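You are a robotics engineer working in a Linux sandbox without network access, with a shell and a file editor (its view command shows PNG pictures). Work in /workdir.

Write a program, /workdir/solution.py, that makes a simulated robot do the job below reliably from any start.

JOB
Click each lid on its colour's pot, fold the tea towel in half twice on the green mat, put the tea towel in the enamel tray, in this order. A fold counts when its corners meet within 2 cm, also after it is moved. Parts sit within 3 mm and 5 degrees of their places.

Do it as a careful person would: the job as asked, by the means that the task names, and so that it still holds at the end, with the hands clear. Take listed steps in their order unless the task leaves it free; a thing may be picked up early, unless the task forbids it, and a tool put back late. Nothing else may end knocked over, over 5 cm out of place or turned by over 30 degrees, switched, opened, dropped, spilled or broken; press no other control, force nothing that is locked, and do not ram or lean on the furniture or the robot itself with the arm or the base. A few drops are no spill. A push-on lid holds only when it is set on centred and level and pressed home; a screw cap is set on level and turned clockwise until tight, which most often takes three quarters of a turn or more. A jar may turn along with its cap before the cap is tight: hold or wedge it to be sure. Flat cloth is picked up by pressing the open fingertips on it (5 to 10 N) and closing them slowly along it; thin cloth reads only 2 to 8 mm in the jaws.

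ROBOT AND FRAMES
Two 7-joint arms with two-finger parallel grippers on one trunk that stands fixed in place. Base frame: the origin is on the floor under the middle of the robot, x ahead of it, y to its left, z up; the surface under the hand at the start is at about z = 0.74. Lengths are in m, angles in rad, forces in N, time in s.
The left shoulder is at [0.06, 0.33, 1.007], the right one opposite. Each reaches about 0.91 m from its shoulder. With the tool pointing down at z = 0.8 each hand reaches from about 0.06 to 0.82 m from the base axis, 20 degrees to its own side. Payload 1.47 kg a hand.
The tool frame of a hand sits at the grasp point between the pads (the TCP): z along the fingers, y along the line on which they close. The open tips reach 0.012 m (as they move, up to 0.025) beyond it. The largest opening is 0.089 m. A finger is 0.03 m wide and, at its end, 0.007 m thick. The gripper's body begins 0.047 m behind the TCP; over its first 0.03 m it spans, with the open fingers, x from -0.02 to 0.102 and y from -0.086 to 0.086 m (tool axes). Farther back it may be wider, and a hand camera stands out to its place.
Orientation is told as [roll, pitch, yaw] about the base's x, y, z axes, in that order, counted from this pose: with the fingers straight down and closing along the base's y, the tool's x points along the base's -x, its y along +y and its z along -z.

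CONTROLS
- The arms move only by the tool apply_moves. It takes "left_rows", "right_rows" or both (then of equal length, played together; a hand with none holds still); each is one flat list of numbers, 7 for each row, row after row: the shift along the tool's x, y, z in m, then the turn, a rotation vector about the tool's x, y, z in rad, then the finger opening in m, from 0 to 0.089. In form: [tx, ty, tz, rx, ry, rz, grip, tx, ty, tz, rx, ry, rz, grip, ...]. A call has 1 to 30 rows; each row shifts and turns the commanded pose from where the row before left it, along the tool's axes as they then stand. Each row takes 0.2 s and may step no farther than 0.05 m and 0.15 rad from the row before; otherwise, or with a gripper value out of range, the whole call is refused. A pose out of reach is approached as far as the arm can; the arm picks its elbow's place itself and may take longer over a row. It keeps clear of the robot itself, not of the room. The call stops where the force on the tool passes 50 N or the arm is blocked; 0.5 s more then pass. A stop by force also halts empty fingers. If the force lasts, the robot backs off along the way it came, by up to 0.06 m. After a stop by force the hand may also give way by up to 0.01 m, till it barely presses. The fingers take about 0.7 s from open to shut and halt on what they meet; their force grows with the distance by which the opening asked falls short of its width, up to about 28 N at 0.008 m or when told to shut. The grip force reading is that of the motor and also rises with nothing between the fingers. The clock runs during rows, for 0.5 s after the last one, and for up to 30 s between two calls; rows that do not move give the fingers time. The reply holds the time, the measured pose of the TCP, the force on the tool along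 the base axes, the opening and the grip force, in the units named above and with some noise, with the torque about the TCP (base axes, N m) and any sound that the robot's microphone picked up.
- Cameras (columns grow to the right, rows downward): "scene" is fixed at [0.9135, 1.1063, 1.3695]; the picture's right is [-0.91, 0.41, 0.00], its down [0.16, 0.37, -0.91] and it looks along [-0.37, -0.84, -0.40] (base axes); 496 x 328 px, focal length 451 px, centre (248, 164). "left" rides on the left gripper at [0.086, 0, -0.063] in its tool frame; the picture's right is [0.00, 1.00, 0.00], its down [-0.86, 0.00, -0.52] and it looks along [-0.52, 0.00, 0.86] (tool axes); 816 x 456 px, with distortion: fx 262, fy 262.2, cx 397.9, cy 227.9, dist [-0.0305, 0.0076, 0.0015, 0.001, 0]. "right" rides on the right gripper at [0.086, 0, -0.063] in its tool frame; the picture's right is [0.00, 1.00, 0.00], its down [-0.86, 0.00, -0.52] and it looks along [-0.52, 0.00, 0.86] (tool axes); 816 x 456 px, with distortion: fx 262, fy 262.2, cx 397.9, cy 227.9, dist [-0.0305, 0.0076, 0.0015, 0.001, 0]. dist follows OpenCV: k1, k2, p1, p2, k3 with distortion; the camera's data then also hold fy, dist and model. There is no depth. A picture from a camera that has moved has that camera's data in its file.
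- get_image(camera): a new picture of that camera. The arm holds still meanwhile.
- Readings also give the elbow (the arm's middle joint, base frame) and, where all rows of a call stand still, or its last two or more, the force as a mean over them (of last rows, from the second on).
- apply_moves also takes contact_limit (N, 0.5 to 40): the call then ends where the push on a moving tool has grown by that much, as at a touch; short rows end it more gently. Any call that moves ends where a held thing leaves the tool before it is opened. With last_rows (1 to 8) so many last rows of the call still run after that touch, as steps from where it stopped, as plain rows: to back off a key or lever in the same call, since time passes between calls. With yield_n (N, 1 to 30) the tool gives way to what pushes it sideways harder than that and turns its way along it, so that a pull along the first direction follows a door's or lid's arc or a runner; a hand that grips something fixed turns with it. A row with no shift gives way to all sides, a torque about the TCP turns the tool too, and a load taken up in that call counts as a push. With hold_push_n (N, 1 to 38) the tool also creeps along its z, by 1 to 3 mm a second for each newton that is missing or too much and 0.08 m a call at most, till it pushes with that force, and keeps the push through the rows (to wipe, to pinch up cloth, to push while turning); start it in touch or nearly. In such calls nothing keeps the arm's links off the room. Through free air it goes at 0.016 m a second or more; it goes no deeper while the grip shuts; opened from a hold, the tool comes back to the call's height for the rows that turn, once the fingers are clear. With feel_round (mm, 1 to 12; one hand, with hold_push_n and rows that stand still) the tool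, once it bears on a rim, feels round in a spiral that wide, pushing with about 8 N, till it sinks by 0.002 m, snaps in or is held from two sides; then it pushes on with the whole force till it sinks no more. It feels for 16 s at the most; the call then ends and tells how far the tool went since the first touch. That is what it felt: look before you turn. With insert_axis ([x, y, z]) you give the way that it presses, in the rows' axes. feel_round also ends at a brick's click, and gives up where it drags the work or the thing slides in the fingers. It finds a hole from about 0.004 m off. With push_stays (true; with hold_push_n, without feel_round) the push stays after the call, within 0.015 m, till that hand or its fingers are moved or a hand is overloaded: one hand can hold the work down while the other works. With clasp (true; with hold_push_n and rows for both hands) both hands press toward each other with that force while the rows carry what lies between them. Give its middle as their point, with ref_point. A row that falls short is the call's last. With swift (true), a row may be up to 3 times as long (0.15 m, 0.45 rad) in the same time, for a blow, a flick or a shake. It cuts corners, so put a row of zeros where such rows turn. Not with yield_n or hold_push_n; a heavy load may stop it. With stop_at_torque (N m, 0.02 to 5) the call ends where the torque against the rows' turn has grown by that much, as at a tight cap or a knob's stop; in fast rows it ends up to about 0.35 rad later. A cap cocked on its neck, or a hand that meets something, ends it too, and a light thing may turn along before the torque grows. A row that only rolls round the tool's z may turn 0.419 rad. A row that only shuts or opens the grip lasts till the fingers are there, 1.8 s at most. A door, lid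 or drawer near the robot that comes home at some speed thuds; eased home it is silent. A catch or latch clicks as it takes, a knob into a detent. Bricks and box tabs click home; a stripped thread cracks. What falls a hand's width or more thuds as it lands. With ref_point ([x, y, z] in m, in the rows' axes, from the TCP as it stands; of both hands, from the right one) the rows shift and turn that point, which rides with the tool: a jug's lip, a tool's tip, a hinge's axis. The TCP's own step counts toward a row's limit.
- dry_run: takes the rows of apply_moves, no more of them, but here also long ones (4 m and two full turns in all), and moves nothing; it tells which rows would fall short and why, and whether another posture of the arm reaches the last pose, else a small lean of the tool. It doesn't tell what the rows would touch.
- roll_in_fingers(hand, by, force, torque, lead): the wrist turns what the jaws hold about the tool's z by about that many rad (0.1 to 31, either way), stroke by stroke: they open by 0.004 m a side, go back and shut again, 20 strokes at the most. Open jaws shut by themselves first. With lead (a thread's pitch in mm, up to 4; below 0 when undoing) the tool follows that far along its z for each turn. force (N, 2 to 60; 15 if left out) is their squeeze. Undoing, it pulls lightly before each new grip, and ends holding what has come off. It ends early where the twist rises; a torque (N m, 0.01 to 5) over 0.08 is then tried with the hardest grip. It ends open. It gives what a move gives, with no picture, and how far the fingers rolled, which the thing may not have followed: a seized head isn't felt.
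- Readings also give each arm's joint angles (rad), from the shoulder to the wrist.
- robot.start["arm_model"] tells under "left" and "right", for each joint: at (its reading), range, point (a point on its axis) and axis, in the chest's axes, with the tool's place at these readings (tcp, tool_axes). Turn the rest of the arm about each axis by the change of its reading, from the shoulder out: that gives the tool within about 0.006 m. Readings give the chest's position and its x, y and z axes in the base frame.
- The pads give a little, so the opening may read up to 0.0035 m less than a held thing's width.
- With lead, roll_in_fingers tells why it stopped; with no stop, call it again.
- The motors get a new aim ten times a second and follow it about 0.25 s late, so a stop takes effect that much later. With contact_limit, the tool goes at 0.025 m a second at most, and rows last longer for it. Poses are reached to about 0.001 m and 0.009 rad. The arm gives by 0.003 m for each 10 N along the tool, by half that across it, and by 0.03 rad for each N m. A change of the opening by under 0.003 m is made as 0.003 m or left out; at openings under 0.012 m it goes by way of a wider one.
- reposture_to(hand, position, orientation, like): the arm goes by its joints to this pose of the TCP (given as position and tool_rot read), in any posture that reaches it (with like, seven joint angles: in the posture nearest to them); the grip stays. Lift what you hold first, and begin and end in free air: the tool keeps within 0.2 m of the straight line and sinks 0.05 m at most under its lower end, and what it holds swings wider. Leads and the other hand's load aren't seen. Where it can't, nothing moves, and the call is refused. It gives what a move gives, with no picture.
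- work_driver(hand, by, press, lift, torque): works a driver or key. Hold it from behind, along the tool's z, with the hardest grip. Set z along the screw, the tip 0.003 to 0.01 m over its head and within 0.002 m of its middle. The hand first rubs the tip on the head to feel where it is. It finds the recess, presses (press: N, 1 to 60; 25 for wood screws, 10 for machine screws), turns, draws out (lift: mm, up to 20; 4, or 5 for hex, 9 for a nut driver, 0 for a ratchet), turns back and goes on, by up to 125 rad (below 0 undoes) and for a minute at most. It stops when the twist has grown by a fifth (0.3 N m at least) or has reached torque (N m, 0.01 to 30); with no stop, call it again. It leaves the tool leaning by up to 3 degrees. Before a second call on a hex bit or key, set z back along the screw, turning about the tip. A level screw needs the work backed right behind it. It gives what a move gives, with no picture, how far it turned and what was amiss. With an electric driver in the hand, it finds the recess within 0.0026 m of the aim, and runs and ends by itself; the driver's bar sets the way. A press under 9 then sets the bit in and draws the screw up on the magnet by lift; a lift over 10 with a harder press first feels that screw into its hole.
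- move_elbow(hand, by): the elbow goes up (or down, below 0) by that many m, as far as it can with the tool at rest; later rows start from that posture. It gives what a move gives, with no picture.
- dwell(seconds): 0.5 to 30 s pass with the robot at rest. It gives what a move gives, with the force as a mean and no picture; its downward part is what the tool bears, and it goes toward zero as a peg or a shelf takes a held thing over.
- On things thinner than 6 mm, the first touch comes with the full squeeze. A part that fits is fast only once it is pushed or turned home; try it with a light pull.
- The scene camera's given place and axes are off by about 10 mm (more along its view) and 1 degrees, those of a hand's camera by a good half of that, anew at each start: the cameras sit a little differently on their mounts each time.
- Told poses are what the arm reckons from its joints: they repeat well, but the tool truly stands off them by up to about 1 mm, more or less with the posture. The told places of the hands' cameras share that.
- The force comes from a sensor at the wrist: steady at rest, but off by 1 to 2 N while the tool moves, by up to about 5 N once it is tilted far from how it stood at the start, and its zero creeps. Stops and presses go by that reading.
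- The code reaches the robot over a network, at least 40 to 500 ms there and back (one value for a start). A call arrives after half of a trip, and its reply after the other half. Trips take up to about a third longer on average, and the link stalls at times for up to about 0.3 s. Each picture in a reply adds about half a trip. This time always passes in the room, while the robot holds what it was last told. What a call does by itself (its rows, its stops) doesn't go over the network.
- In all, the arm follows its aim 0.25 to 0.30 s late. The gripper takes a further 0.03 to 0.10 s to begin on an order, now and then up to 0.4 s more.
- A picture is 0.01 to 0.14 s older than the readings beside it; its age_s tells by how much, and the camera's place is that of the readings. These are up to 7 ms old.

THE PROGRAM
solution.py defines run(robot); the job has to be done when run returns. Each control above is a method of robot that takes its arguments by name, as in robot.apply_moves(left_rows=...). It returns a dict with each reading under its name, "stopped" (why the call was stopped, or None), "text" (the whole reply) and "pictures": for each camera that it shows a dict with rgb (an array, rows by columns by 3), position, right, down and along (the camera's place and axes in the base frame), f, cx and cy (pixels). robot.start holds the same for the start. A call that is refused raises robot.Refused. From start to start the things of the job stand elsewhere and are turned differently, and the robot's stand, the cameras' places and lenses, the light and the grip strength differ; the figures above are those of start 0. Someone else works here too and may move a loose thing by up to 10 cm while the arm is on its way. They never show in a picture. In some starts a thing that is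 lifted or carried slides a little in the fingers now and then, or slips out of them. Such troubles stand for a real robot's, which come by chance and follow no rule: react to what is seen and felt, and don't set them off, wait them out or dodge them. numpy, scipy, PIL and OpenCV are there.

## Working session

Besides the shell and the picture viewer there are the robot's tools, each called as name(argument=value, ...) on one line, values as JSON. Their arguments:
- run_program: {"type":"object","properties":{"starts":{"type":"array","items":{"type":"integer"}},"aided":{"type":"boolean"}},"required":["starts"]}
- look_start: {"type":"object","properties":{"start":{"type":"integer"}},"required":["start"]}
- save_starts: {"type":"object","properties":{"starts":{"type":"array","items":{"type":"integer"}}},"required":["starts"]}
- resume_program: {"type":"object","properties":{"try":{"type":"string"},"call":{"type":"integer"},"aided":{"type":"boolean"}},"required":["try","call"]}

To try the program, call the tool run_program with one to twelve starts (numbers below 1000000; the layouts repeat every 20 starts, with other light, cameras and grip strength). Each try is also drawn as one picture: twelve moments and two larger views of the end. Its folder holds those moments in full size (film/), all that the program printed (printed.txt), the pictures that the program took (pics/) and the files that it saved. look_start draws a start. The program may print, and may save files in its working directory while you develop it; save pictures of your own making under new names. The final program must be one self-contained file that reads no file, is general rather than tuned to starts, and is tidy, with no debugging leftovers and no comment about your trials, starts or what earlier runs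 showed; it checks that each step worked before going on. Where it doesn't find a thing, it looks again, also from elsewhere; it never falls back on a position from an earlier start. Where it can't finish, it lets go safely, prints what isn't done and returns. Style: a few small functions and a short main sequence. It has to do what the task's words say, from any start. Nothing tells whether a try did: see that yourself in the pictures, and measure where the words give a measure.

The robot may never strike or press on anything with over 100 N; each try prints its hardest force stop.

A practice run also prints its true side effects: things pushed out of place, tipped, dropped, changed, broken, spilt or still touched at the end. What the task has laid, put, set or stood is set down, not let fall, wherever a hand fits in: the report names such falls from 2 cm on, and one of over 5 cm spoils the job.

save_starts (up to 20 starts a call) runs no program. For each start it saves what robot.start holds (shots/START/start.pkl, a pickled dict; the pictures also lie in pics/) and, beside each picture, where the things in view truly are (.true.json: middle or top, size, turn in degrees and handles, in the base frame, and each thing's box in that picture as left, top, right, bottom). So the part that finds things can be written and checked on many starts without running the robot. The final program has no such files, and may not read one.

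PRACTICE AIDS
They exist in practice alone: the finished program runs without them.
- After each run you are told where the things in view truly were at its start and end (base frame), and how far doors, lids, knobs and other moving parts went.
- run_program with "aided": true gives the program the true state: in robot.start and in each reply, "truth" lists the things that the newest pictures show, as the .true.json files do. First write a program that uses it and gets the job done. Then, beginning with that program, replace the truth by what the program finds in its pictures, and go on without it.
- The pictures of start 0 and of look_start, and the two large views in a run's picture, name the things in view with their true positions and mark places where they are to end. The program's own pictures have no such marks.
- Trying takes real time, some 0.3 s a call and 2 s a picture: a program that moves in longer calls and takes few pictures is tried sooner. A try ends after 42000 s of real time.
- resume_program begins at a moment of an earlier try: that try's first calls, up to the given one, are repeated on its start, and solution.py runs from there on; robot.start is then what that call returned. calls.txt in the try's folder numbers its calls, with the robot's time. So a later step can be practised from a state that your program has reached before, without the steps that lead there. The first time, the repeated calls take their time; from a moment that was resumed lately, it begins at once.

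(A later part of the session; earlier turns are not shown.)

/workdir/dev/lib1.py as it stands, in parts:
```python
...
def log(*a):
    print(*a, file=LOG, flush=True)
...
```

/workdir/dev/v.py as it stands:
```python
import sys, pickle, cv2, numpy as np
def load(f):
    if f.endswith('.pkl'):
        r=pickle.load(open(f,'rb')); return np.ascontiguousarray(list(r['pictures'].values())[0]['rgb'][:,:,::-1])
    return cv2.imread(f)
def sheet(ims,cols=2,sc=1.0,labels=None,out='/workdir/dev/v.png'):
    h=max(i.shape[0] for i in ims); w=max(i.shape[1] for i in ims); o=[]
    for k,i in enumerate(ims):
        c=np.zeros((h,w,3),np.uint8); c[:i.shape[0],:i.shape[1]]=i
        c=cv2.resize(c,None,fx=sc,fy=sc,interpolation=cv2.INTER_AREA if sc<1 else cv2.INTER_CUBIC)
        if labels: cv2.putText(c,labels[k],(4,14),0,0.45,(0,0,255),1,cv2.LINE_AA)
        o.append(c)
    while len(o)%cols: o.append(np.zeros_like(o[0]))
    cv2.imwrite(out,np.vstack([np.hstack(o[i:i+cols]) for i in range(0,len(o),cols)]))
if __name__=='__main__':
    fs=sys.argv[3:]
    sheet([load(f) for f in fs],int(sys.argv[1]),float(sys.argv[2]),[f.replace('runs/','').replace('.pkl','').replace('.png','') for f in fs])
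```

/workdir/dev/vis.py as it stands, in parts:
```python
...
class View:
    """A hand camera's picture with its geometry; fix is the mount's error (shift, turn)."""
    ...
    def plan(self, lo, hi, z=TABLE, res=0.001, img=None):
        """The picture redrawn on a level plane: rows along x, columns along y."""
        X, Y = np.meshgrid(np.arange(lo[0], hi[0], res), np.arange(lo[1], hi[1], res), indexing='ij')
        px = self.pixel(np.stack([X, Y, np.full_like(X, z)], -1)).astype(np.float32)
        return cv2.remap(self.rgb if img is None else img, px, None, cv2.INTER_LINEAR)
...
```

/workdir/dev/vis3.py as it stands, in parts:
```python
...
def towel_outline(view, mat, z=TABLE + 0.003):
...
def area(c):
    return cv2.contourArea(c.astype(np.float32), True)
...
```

View /workdir/dev/v.png

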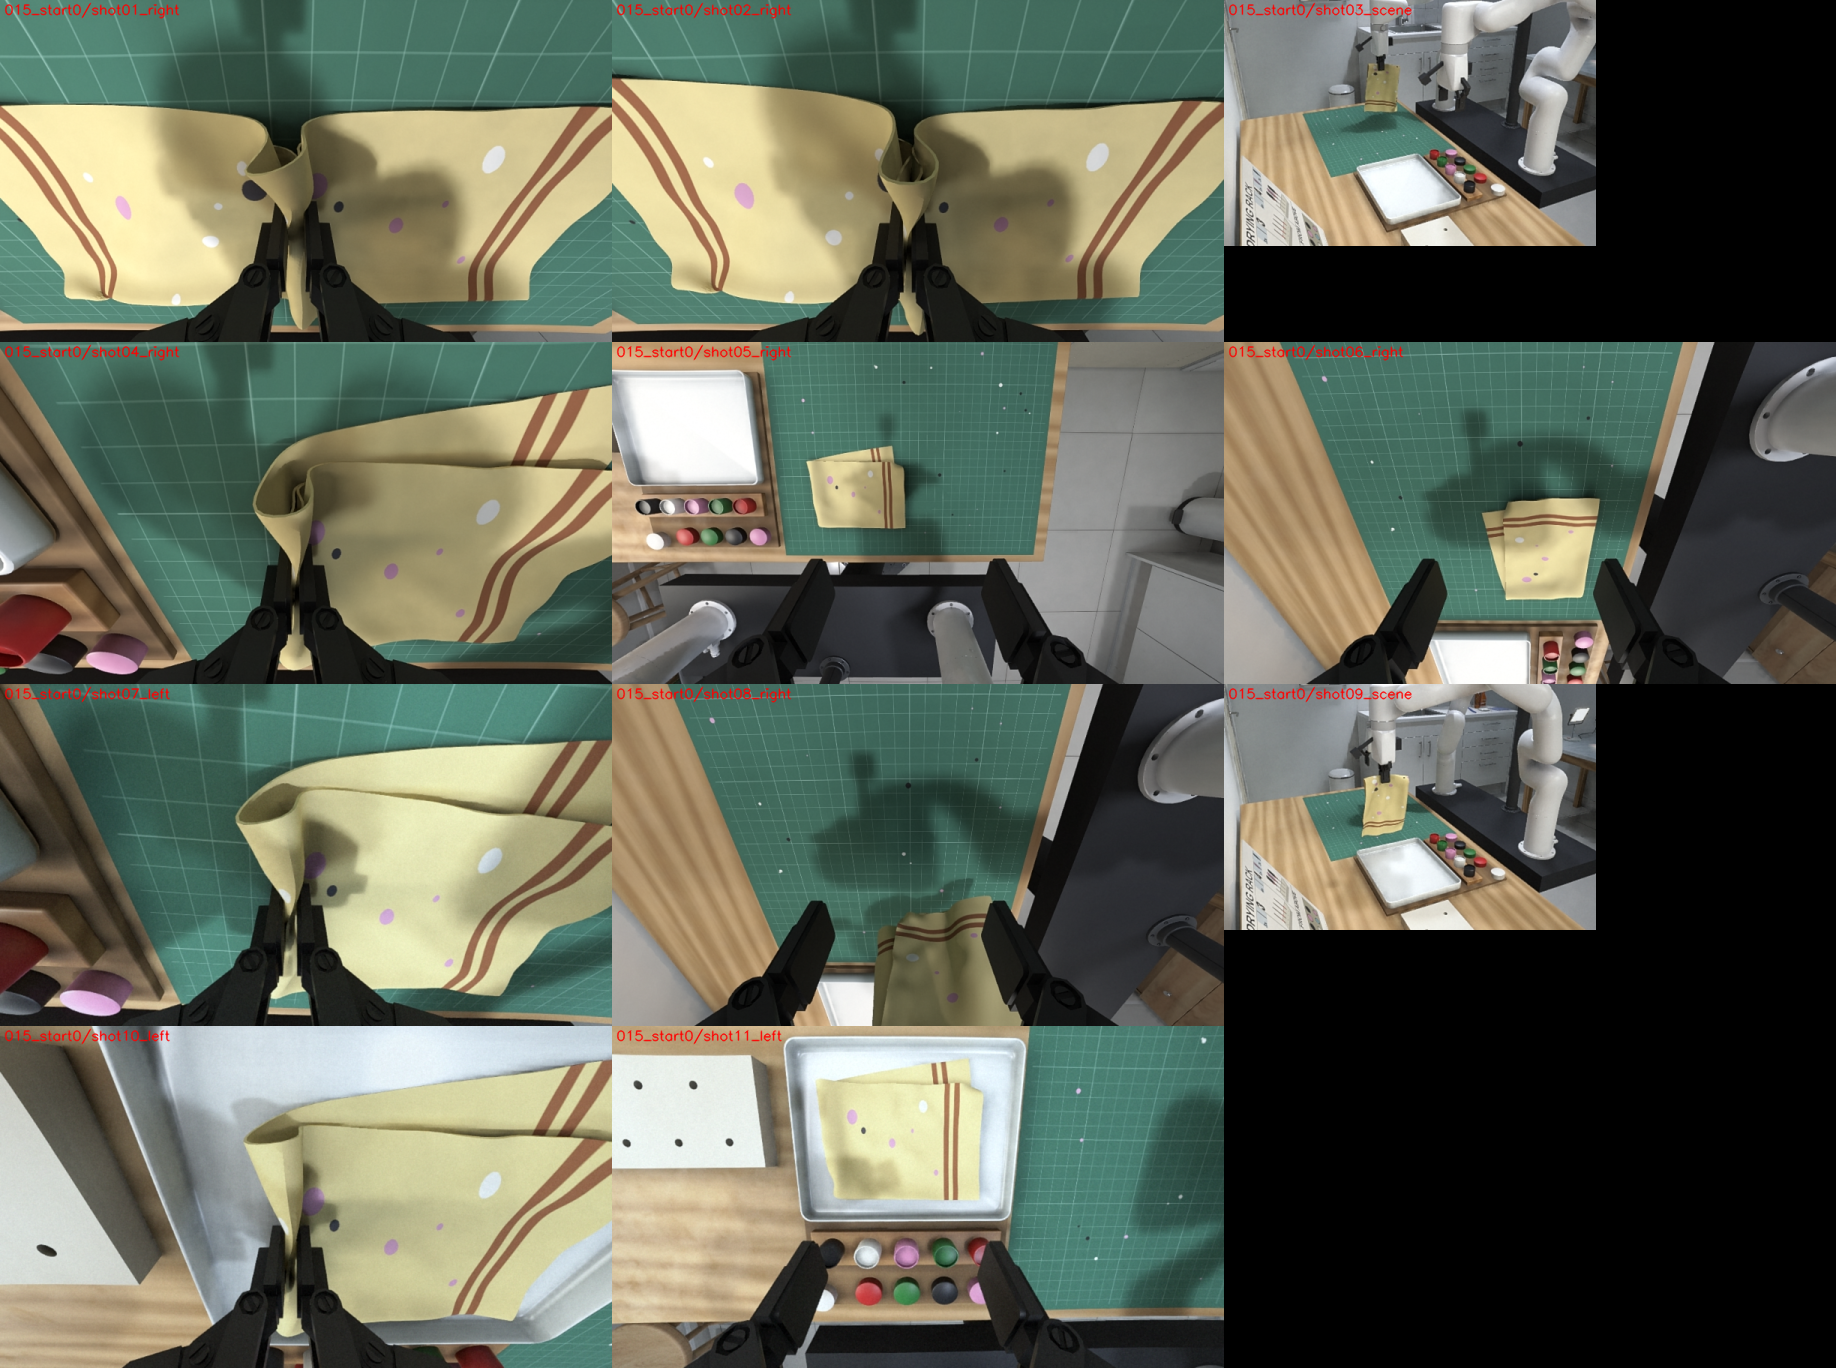

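```bash
cd /workdir; cat dev/rounds.py; sed -n '/^def best_pair/,$p' dev/e5.py; python3 dev/rounds.py 8 0.55 runs/006_start*
```

```text
import sys,glob,pickle,re; sys.path.insert(0,'dev')
from t_tow2 import *
ims=[]; N=int(sys.argv[1])
for d in sys.argv[3:]:
    L=open(d+'/log.txt').read(); x=np.array(re.search(r'\nmat \[([^\]]*)\]',L).group(1).split(),float)
    row=[]
    for f in sorted(glob.glob(d+'/shot*t.pkl'))[9:]:
        h=f.split('_')[-1][:-4]
        r=pickle.load(open(f,'rb')); v=View(r['pictures'][h],x[6:12] if h=='right' else x[:6])
        if abs(v.R[0,2]+0.2)<0.03 and abs(v.R[1,2])<0.03:
            T=[t for t in r.get('truth',[]) if t['name']=='tea towel']
            row.append(draw(v,x[12:14],T[0] if T else None,f[9:-10])[90:])
            cv2.putText(row[-1],f[9:-4],(4,18),0,0.7,(0,0,255),2,cv2.LINE_AA)
    ims+=row+[np.zeros_like(row[0])]*(-len(row)%N)
sheet(ims,N,float(sys.argv[2]))
def best_pair(T):
    best = (-9, None, None)
    for l in T:
        for r in T:
            d = np.linalg.norm(l[0] - r[0])
            if l[0][1] <= r[0][1] or d < 0.36 or reach('left', l[0]) > 0.84 or reach('right', r[0]) > 0.84: continue
            fit = max(-abs(d - 0.43) / 0.06, -0.35 - abs(min(d - 0.5, 0)) / 0.1)
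            s = np.sqrt(l[2]) + np.sqrt(r[2]) + fit
            if s > best[0]: best = (s, l, r)
    return best
def midline(c, u):
    """Ends of the line along u that halves the outline, and the width across it."""
    v = np.array([-u[1], u[0]]); a, t = c @ u, c @ v
    S = np.arange(a.min() + 0.02, a.max() - 0.02, 0.006)
    lo, hi = [np.array([f(t[np.abs(a - s) < 0.003]) for s in S]) for f in (np.min, np.max)]
    w = np.percentile(hi - lo, 75); ok = np.abs(hi - lo - w) < 0.008
    k, m = np.polyfit(S[ok], (lo + hi)[ok] / 2, 1)
    on = np.abs(t - k * a - m) < 0.012
    return [e * u + (k * e + m) * v for e in (a[on].min(), a[on].max())], w, ok.mean()
def long_axis(c):
    _, (w, h), a = cv2.minAreaRect(c.astype(np.float32)); a = np.radians(a) + (PI / 2 if h > w else 0)
    u = np.array([np.cos(a), np.sin(a)])
    return (u if u[1] > 0 else -u), max(w, h), min(w, h)
def run(robot):
    b = Bot(robot)
    var = VARS.get(round(robot.start['left_position'][0], 4), 0); log('variant', var)
    b.depth, b.opening = [(0.022, 0.045), (0.013, 0.036)][var % 2]
    survey(b, robot)
    for lid in things(b.truth, 'pot lid'):
        c = lid['centre']
        b.go(left=[P([c[0], c[1] + 0.07, 0.86], PI / 2)], swift=True, grip=0.06); b.pic('left')
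    xn, yl = b.mat[0] - 0.25, b.mat[1] + 0.32
    xb = max(xn + 0.06, 0.32)
    for n in range(7):
        c, stripes = look(b); T = tips(c, stripes)
        u, L, W = long_axis(c); ends, w, even = midline(c, u)
        s, l, r = best_pair(T)
        log('ROUND', n, 'area %.4f L %.3f W %.3f w %.3f even %.2f' % (area(c), L, W, w, even), 'pair %.2f' % s, [(p.round(3).tolist(), round(q, 2)) for p, _, q in T])
        if area(c) > 0.118 and w > 0.285 and even > 0.7 and u[1] > 0.5: break
        if n == 6: return
        if s > 0.2:
            span = np.linalg.norm(l[0] - r[0])
            lay(b, {'left': (l[0] + b.depth * l[1], ang(l[1])), 'right': (r[0] + b.depth * r[1], ang(r[1]))}, 0.3 if span < 0.46 else 0.26, xb, yl - (0.11 if span < 0.46 else 0.08), b.opening, 0.28)
        else:
            m = c.mean(0)
            drag_out(b, max([t for t in T if reach('right', t[0]) < 0.8], key=lambda t: t[2] + np.linalg.norm(t[0] - m)))
    log('FOLD 1')
    u = unit(ends[1] - ends[0]); a = ang(u) - PI / 2
    if not lay(b, {'left': (ends[1] - 0.022 * u, a), 'right': (ends[0] + 0.022 * u, a)}, 0.15, xb + 0.03, yl - 0.11, [0.045, 0.03, 0.036][var % 3], 0.2, 0.004): return
    c, stripes = look(b)
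    u, L, W = long_axis(c); ends, w, even = midline(c, np.array([u[1], -u[0]]))
    log('FOLD 2', 'area %.4f L %.3f W %.3f w %.3f even %.2f' % (area(c), L, W, w, even), ends)
    p = (ends[0] + ends[1]) / 2; y0 = yaw_for('right', ang(u), p)
    pinch(b, {'right': (p, y0)}, [0.045, 0.06][var // 3], [7, 10, 5][var % 3], z0=0.776)
    snap(b, 'right')
    y0 += PI / 2 - ang(u); ye = yl - 0.13
    b.go(right=[at('right', [*p, 0.85], y0), at('right', [p[0], ye - 0.27, 1.02], y0)])
    b.pic('scene'); snap(b, 'left')
    b.go(right=[at('right', [p[0], ye - dy, z], y0) for dy, z in [(0.27, 0.99), (0.2, 0.95), (0.03, 0.8), (0, 0.774)]])
    let_go(b, ['right'])
    c, stripes = look(b)
    u, L, W = long_axis(c); ends, w, even = midline(c, u)
    log('CARRY', 'area %.4f L %.3f W %.3f w %.3f even %.2f' % (area(c), L, W, w, even), ends)
    b.go(right=[over('right', b.mat + [-0.05, -0.15], 0.3, -1.5 * PI, 0.1)], swift=True); snap(b, 'right')
    if var % 2: p, a, o = ends[1] - 0.022 * u, ang(u) + PI / 2, 0.05
    else: p, a, o = ends[1] - 0.02 * u, ang(u), 0.06
    y0 = yaw_for('left', a, p, 1.25 * PI)
    pinch(b, {'left': (p, y0)}, o, 7, z0=0.785)
    snap(b, 'right')
    y0 += PI / 2 - ang(u); t = b.mat + [0.05, 0.49]
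    b.go(left=[at('left', [*p, 0.85], y0), at('left', [p[0], p[1] - 0.08, 1.04], y0)])
    snap(b, 'right')
    b.go(left=[at('left', [t[0], t[1] - 0.1, 1.04], y0)] + [at('left', [t[0], t[1] + dy, z], y0) for dy, z in [(-0.1, 0.99), (-0.05, 0.95), (0.08, 0.82), (0.1, 0.787)]])
    let_go(b, ['left'])
    b.go(left=[at('left', [t[0], t[1] + 0.1, 0.9], y0), over('left', t - [0.03, 0], 0.3, PI)], swift=True, grip=0.089); snap(b, 'left')
```

View /workdir/dev/v.png

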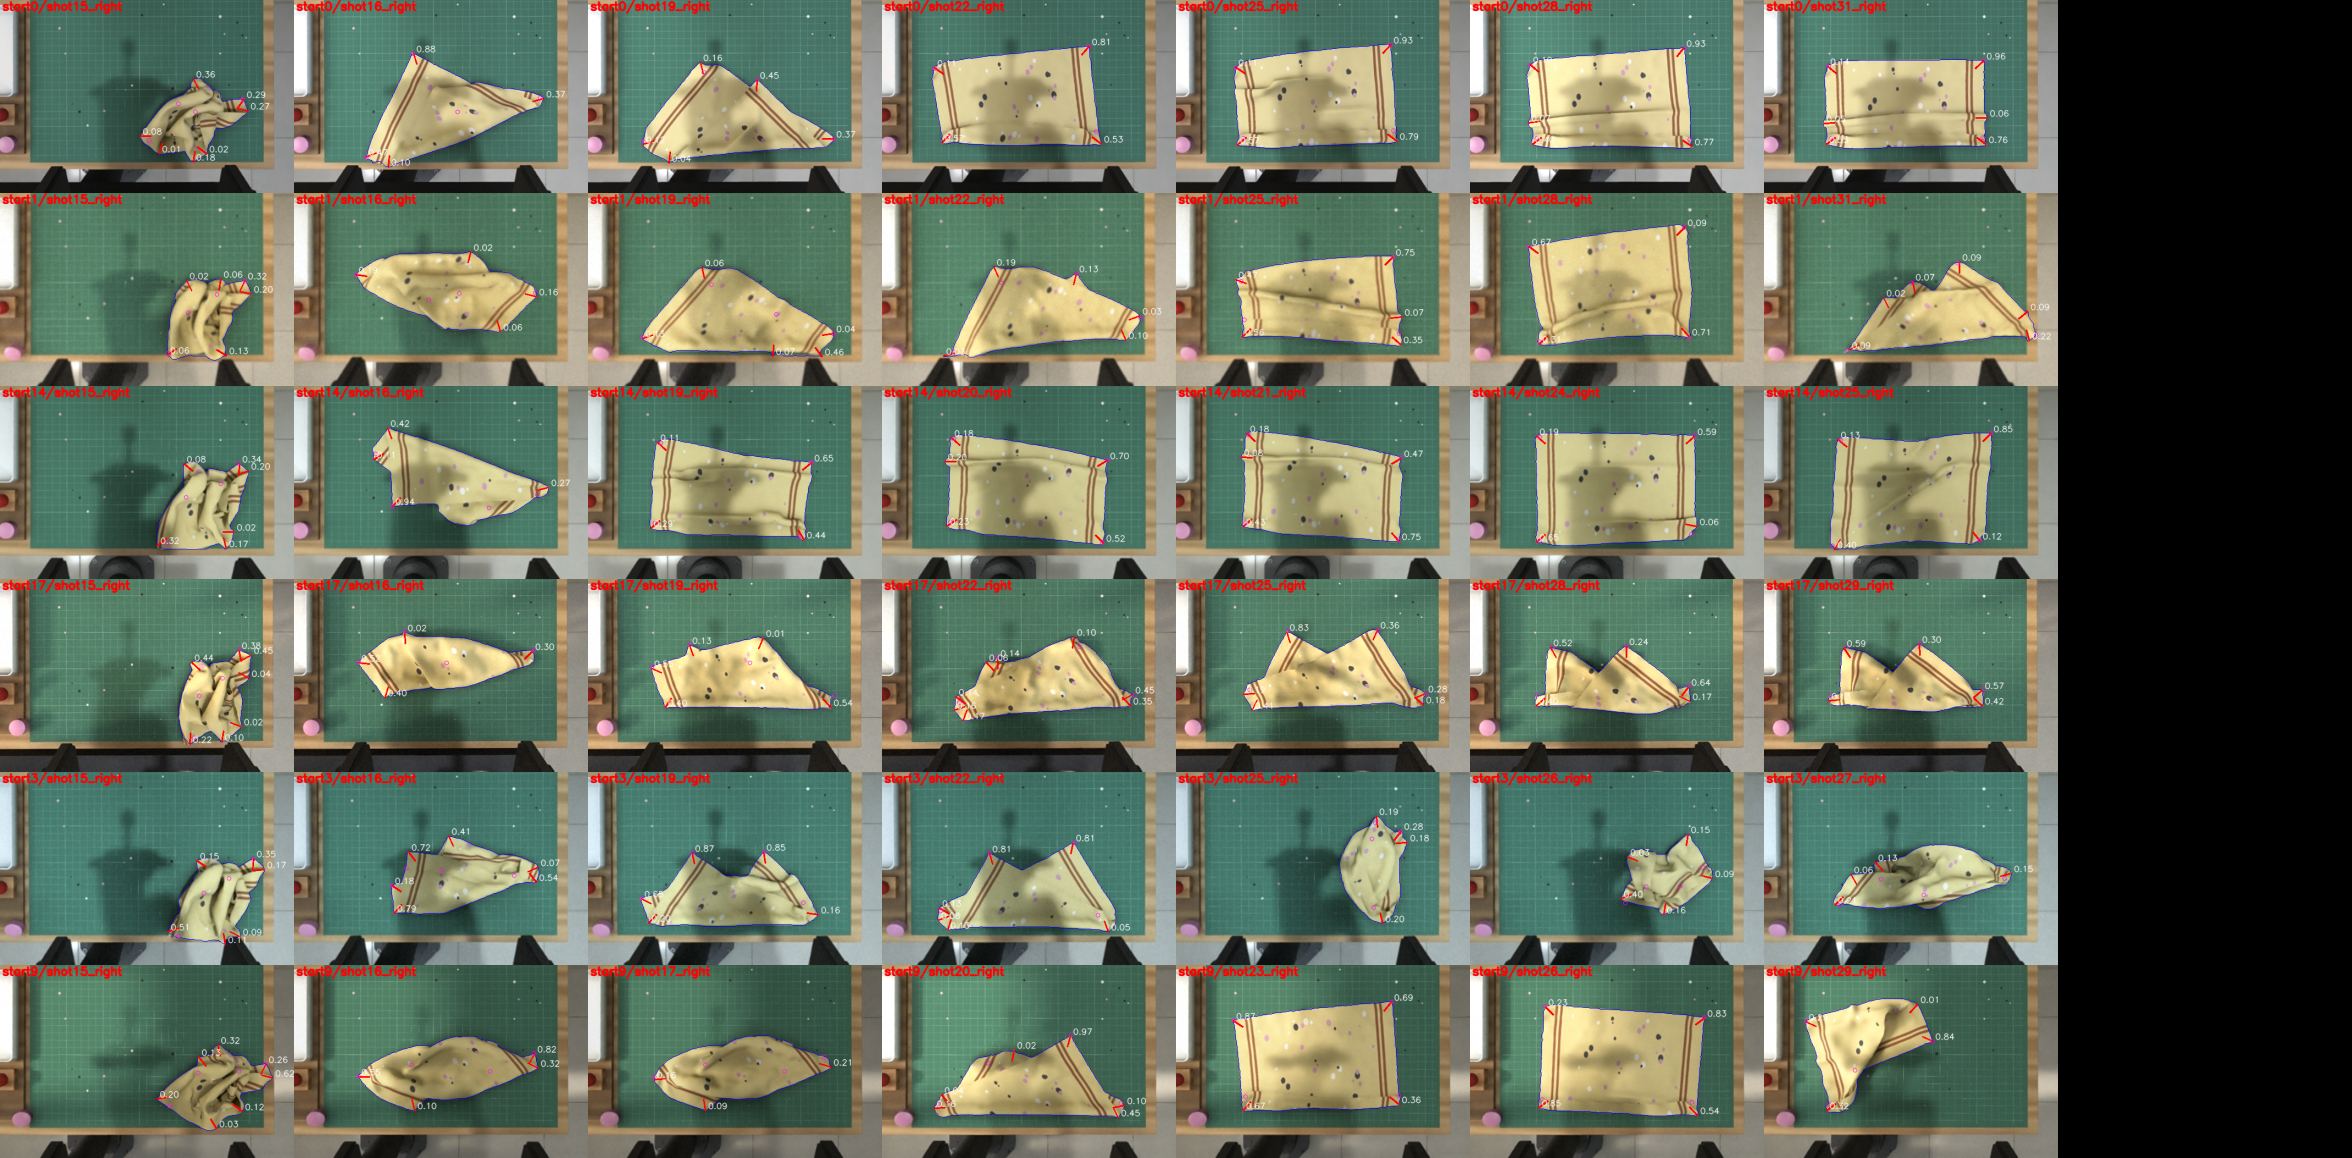

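```bash
cd /workdir; cat dev/t_tow2.py; python3 dev/rounds.py 9 0.55 runs/007_start*; grep -h 'span\|ROUND\|LOST\|MISSED\|FOLD' runs/007_start*/log.txt | cut -c1-70
```

```text
import sys,glob,pickle,time; sys.path.insert(0,'dev')
from vis3 import *
from v import sheet
def draw(v,mat,T=None,label=''):
    lo,hi=mat-MAT_HALF-0.08,mat+MAT_HALF+0.08
    im=np.ascontiguousarray(v.plan(lo,hi,0.743,0.0015)[:,:,::-1])
    px=lambda p:tuple(int(round(a)) for a in ((np.array(p[:2])-lo)/0.0015)[::-1])
    o=towel_outline(v,mat)
    tx=[]
    if o:
        c,st=o
        cv2.polylines(im,[np.array([px(p) for p in c])],True,(255,0,0),1)
        for p,d,q in tips(c,st):
            cv2.line(im,px(p),px(p+0.03*d),(0,0,255),2); tx.append((p,'%.2f'%q))
        label+=' A%.2f'%(area(c)/0.1275)
    if T:
        for p in T['own_corners']: cv2.circle(im,px(p),4,(255,0,255),1)
    im=np.ascontiguousarray(im[::-1,::-1]); H,W=im.shape[:2]
    for p,t in tx: a=px(p); cv2.putText(im,t,(W-a[0]+4,H-a[1]-4),0,0.5,(255,255,255),1,cv2.LINE_AA)
    cv2.putText(im,label,(4,16),0,0.5,(0,0,255),1,cv2.LINE_AA)
    return im
if __name__=='__main__':
  ims=[]
  for s in (4,14,3,0,5,16):
    d=f'runs/004_start{s}'; st=pickle.load(open(f'shots/{s}/start.pkl','rb'))
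    fs=sorted(glob.glob(d+'/shot*.pkl')); R=[pickle.load(open(f,'rb')) for f in fs]
    V=[(h,View(st['pictures'][h])) for h in('left','right')]
    sel=[]
    for f,r in zip(fs,R):
        h=f.split('_')[-1][:-4]
        if f[-16:].split('shot')[1][:2] in('01','04','08','13'): V.append((h,View(r['pictures'][h]))); sel.append((f,r,V[-1][1]))
    x,_=calibrate(V)
    for f,r,v in sel: ims.append(draw(v,x[12:14],[t for t in r['truth'] if t['name']=='tea towel'][0],f[9:-4]))
  sheet(ims[:20],4,0.85)
ROUND 0 area 0.0353 L 0.275 W 0.178 w 0.166 even 0.40
span 0.45515598425155307 0.48415598425155304
MISSED right
span 0.34396175659511913 0.3555617565951191
ROUND 1 area 0.1200 L 0.439 W 0.316 w 0.313 even 0.63
FOLD 1
span 0.3788867904796893 0.3974867904796893
FOLD 2 area 0.0692 L 0.440 W 0.170 w 0.436 even 1.00 [array([ 0.326384
ROUND 0 area 0.0358 L 0.229 W 0.219 w 0.182 even 0.12
span 0.4348539524943978 0.4822539524943978
span 0.4673985986286223 0.4804985986286223
span 0.35451743257560697 0.35641743257560693
ROUND 1 area 0.0508 L 0.324 W 0.258 w 0.205 even 0.04
span 0.44035996639113323 0.4606599663911332
span 0.39516858427764723 0.40016858427764723
ROUND 2 area 0.1070 L 0.441 W 0.270 w 0.253 even 0.40
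span 0.43790329982771303 0.463703299827713
span 0.4188242590872692 0.4605242590872692
span 0.4314437275010497 0.45794372750104967
ROUND 3 area 0.0720 L 0.463 W 0.237 w 0.206 even 0.23
ROUND 0 area 0.0418 L 0.275 W 0.205 w 0.192 even 0.12
ROUND 1 area 0.0443 L 0.365 W 0.158 w 0.149 even 0.44
ROUND 2 area 0.0656 L 0.379 W 0.242 w 0.215 even 0.16
span 0.4441412500545294 0.46424125005452943
span 0.382559969155164 0.37975996915516397
ROUND 3 area 0.1125 L 0.429 W 0.316 w 0.288 even 0.18
ROUND 0 area 0.0347 L 0.274 W 0.176 w 0.169 even 0.50
span 0.316027293125135 0.349727293125135
span 0.34471879844302084 0.3666187984430208
ROUND 1 area 0.0663 L 0.421 W 0.256 w 0.212 even 0.08
MISSED left
span 0.424946137763364 0.501846137763364
ROUND 2 area 0.0557 L 0.404 W 0.214 w 0.181 even 0.33
MISSED right
ROUND 3 area 0.0579 L 0.413 W 0.210 w 0.180 even 0.16
ROUND 0 area 0.0391 L 0.274 W 0.193 w 0.175 even 0.55
span 0.32902039450465675 0.34912039450465676
MISSED right
span 0.3431169625652454 0.35101696256524534
ROUND 1 area 0.0624 L 0.305 W 0.301 w 0.276 even 0.13
span 0.46013155727465593 0.4701315572746559
span 0.34641391427019785 0.3519139142701978
span 0.39493560234549635 0.45913560234549633
ROUND 2 area 0.0620 L 0.445 W 0.196 w 0.180 even 0.49
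span 0.4577003932705323 0.47230039327053225
span 0.3679881112210012 0.3687881112210012
ROUND 3 area 0.1149 L 0.441 W 0.274 w 0.268 even 1.00
ROUND 0 area 0.0393 L 0.281 W 0.191 w 0.173 even 0.54
span 0.410284023573914 0.433584023573914
span 0.43840192745926654 0.4540019274592666
span 0.3896308252692541 0.41603082526925406
ROUND 1 area 0.0960 L 0.440 W 0.317 w 0.300 even 0.22
ROUND 2 area 0.0550 L 0.304 W 0.236 w 0.230 even 0.38
ROUND 3 area 0.0505 L 0.384 W 0.199 w 0.164 even 0.24
```

View /workdir/dev/v.png

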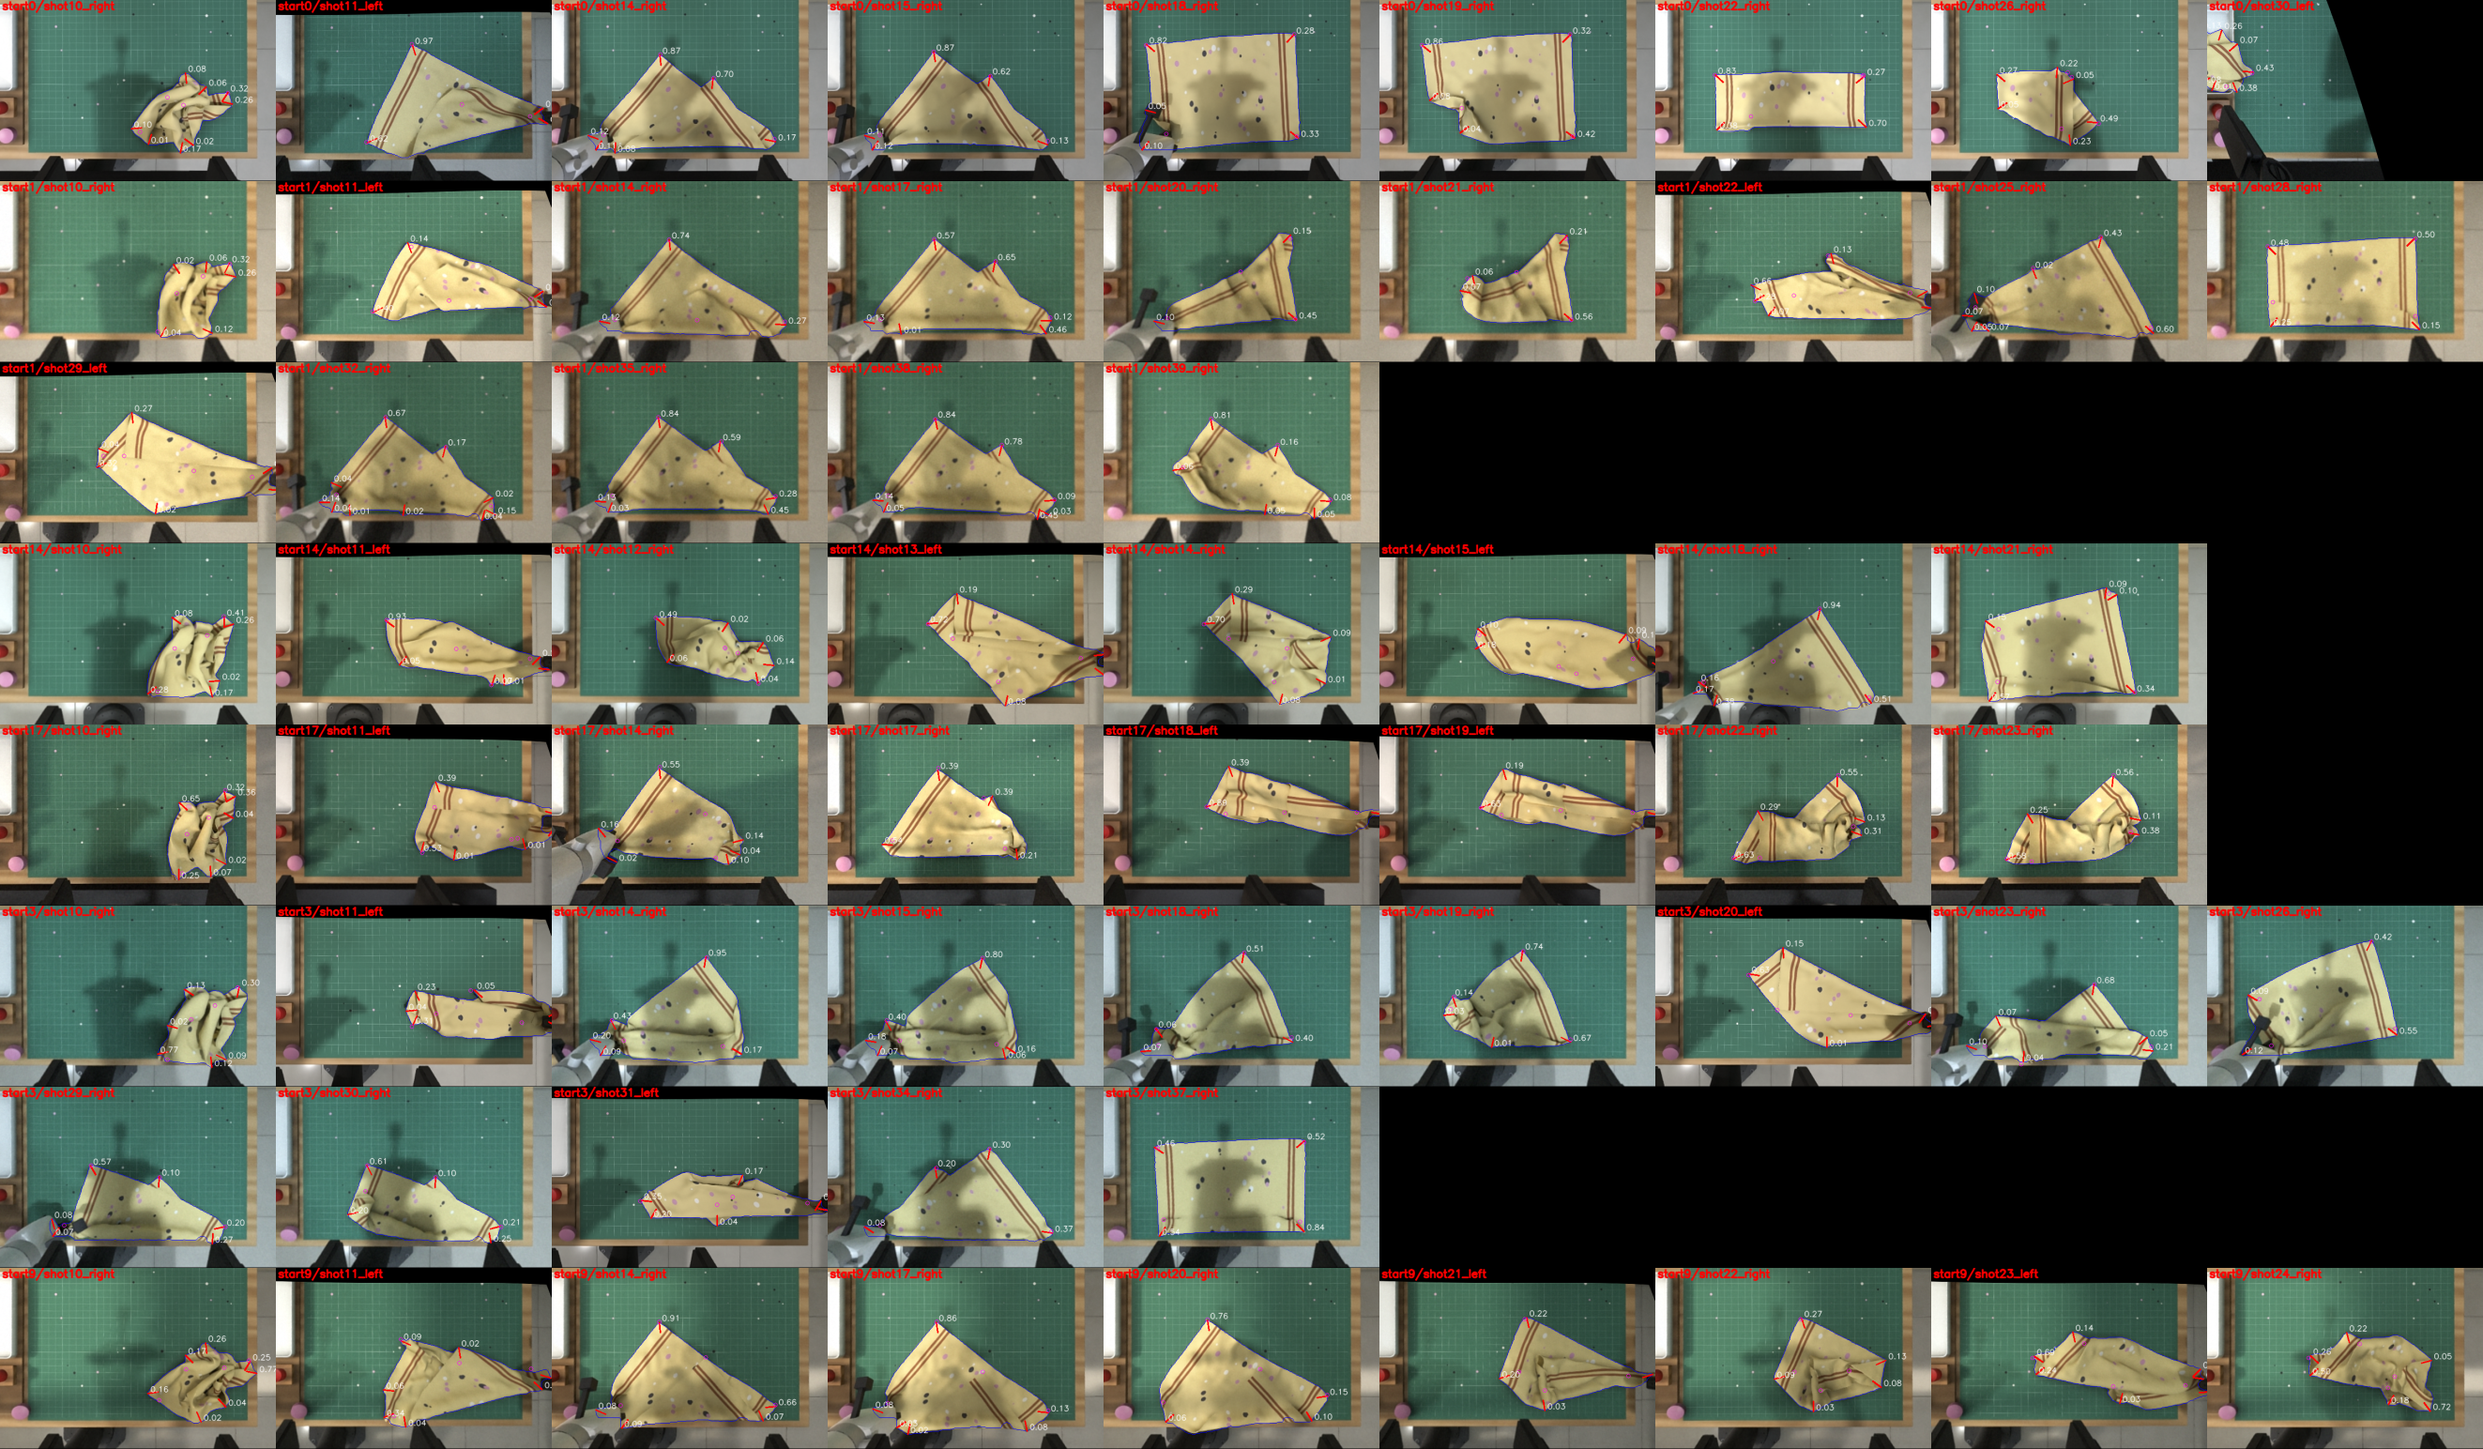

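```bash
cd /workdir; python3 dev/v.py 2 1.1 runs/007_start17/shot0[2469]* runs/007_start17/shot10* runs/007_start17/shot12_scene.pkl; python3 - <<'EOF'
import json,glob
names={}
for f in glob.glob('/workdir/shots/17/pics/*.true.json'):
    d=json.load(open(f))
    for t in (d if isinstance(d,list) else d.get('things',[])):
        names[t['name']+str(t.get('centre',t.get('top')))]=t
for k,t in names.items(): print({a:b for a,b in t.items() if a not in('box',)})
EOF
```

```text
{'name': 'pot lid', 'centre': [0.257, 0.208, 0.757], 'size': [0.042, 0.042, 0.016], 'yaw': -90.0, 'tilt': 0, 'foot_top_z': [0.749, 0.765]}
{'name': 'pot lid', 'centre': [0.261, 0.44, 0.754], 'size': [0.042, 0.042, 0.016], 'yaw': -105.0, 'tilt': 19, 'foot_top_z': [0.738, 0.77]}
{'name': 'pot lid', 'centre': [0.247, 0.117, 0.757], 'size': [0.042, 0.042, 0.016], 'yaw': 129.0, 'tilt': 0, 'foot_top_z': [0.749, 0.765]}
{'name': 'pot lid', 'centre': [0.257, 0.27, 0.757], 'size': [0.042, 0.042, 0.016], 'yaw': -90.0, 'tilt': 0, 'foot_top_z': [0.749, 0.765]}
{'name': 'pot lid', 'centre': [0.257, 0.332, 0.757], 'size': [0.042, 0.042, 0.016], 'yaw': -90.0, 'tilt': 0, 'foot_top_z': [0.749, 0.765]}
{'name': 'tea towel', 'centre': [0.331, -0.399, 0.759], 'corners': [[0.214, -0.442, 0.751], [0.437, -0.495, 0.753], [0.415, -0.341, 0.741], [0.202, -0.319, 0.741]], 'top_z': 0.804, 'own_corners': [[0.323, -0.362, 0.741], [0.451, -0.472, 0.743], [0.372, -0.424, 0.793], [0.21, -0.346, 0.741]], 'lies_open': 0.25}
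{'name': 'green mat', 'top': [0.45, -0.22, 0.74], 'size': [0.64, 0.5], 'yaw': 90.0}
{'name': 'enamel tray', 'top': [0.5, 0.27, 0.753], 'size': [0.29, 0.224], 'yaw': -90.0}
{'name': 'drying rack', 'centre': [0.53, 0.615, 0.754], 'size': [0.3, 0.14, 0.028], 'yaw': -90.0, 'tilt': 0, 'foot_top_z': [0.74, 0.768]}
{'name': 'enamel tray', 'centre': [0.5, 0.27, 0.761], 'size': [0.3, 0.235, 0.025], 'yaw': -90.0, 'tilt': 0, 'foot_top_z': [0.749, 0.774]}
```

View /workdir/dev/v.png

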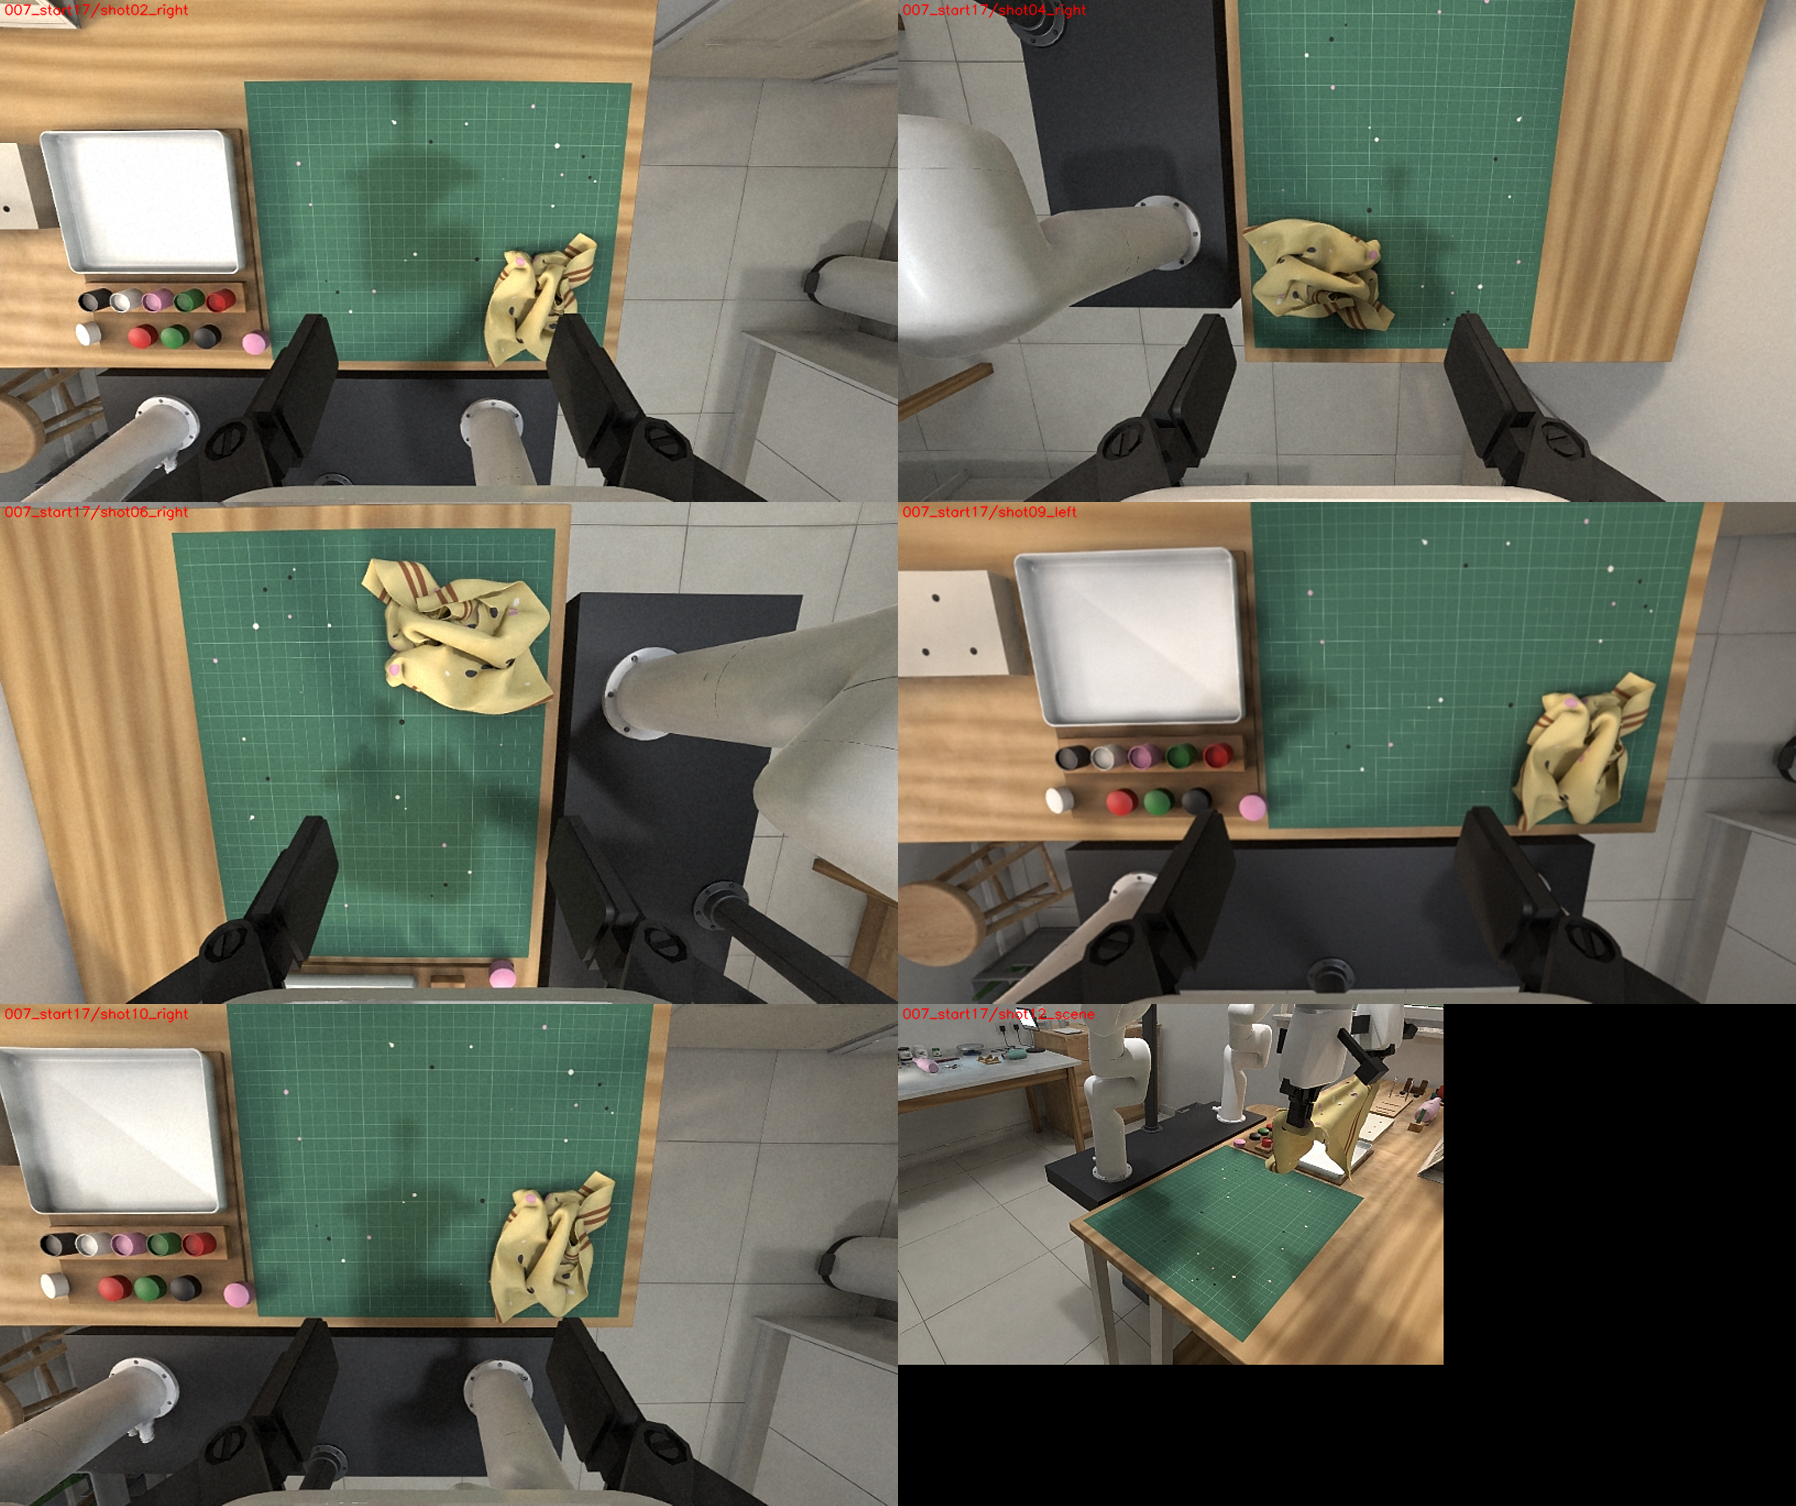

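```bash
cd /workdir; python3 - <<'EOF'
import sys,glob,pickle,re; sys.path.insert(0,'dev')
from t_tow2 import *
ims=[]
for d,n in (('007_start3',37),('007_start1',28),('006_start9',23),('006_start14',24)):
    L=open('runs/'+d+'/log.txt').read(); x=np.array(re.search(r'\nmat \[([^\]]*)\]',L).group(1).split(),float)
    r=pickle.load(open(f'runs/{d}/shot{n}_right.pkl','rb')); v=View(r['pictures']['right'],x[6:12]); mat=x[12:14]
    T=[t for t in r['truth'] if t['name']=='tea towel'][0]; C=np.array(T['own_corners'])
    print(d,C.tolist(),[round(np.linalg.norm(C[i]-C[(i+1)%4]),3) for i in range(4)],T['lies_open'])
    c,st=towel_outline(v,mat)
    for p in C:
        print('  corner to outline %.4f'%np.linalg.norm(c-p[:2],axis=1).min(),end='')
    print(area(c))
    lo,hi=mat-[0.27,0.32],mat+[0.15,0.32]
    im=np.ascontiguousarray(v.plan(lo,hi,0.742,0.0007)[:,:,::-1])
    px=lambda p:tuple(int(round(a)) for a in ((np.array(p[:2])-lo)/0.0007)[::-1])
    cv2.polylines(im,[np.array([px(p) for p in c])],True,(255,0,0),1)
    for p in C: cv2.circle(im,px(p),4,(255,0,255),1)
    for p in st: cv2.circle(im,px(p),0,(0,0,255),1)
    ims.append(im[::-1,::-1])
sheet(ims,2)
EOF
```

```text
007_start3 [[0.361, 0.004, 0.755], [0.355, -0.391, 0.743], [0.586, -0.403, 0.755], [0.57, 0.021, 0.757]] [np.float64(0.395), np.float64(0.232), np.float64(0.424), np.float64(0.21)] 0.84
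  corner to outline 0.0170  corner to outline 0.0140  corner to outline 0.0040  corner to outline 0.00550.11490434906404996
007_start1 [[0.442, -0.012, 0.749], [0.402, -0.425, 0.743], [0.627, -0.425, 0.742], [0.604, 0.003, 0.742]] [np.float64(0.415), np.float64(0.225), np.float64(0.429), np.float64(0.163)] 0.78
  corner to outline 0.0156  corner to outline 0.0082  corner to outline 0.0018  corner to outline 0.00150.10699104449263064
006_start9 [[0.643, -0.078, 0.749], [0.693, -0.508, 0.743], [0.437, -0.527, 0.754], [0.434, -0.11, 0.743]] [np.float64(0.433), np.float64(0.257), np.float64(0.417), np.float64(0.212)] 0.85
  corner to outline 0.0006  corner to outline 0.0015  corner to outline 0.0018  corner to outline 0.01130.11753179984902307
006_start14 [[0.522, 0.041, 0.741], [0.541, -0.374, 0.748], [0.81, -0.383, 0.742], [0.806, 0.041, 0.755]] [np.float64(0.415), np.float64(0.269), np.float64(0.424), np.float64(0.284)] 0.93
  corner to outline 0.0035  corner to outline 0.0020  corner to outline 0.0023  corner to outline 0.00660.1285167295021157
```

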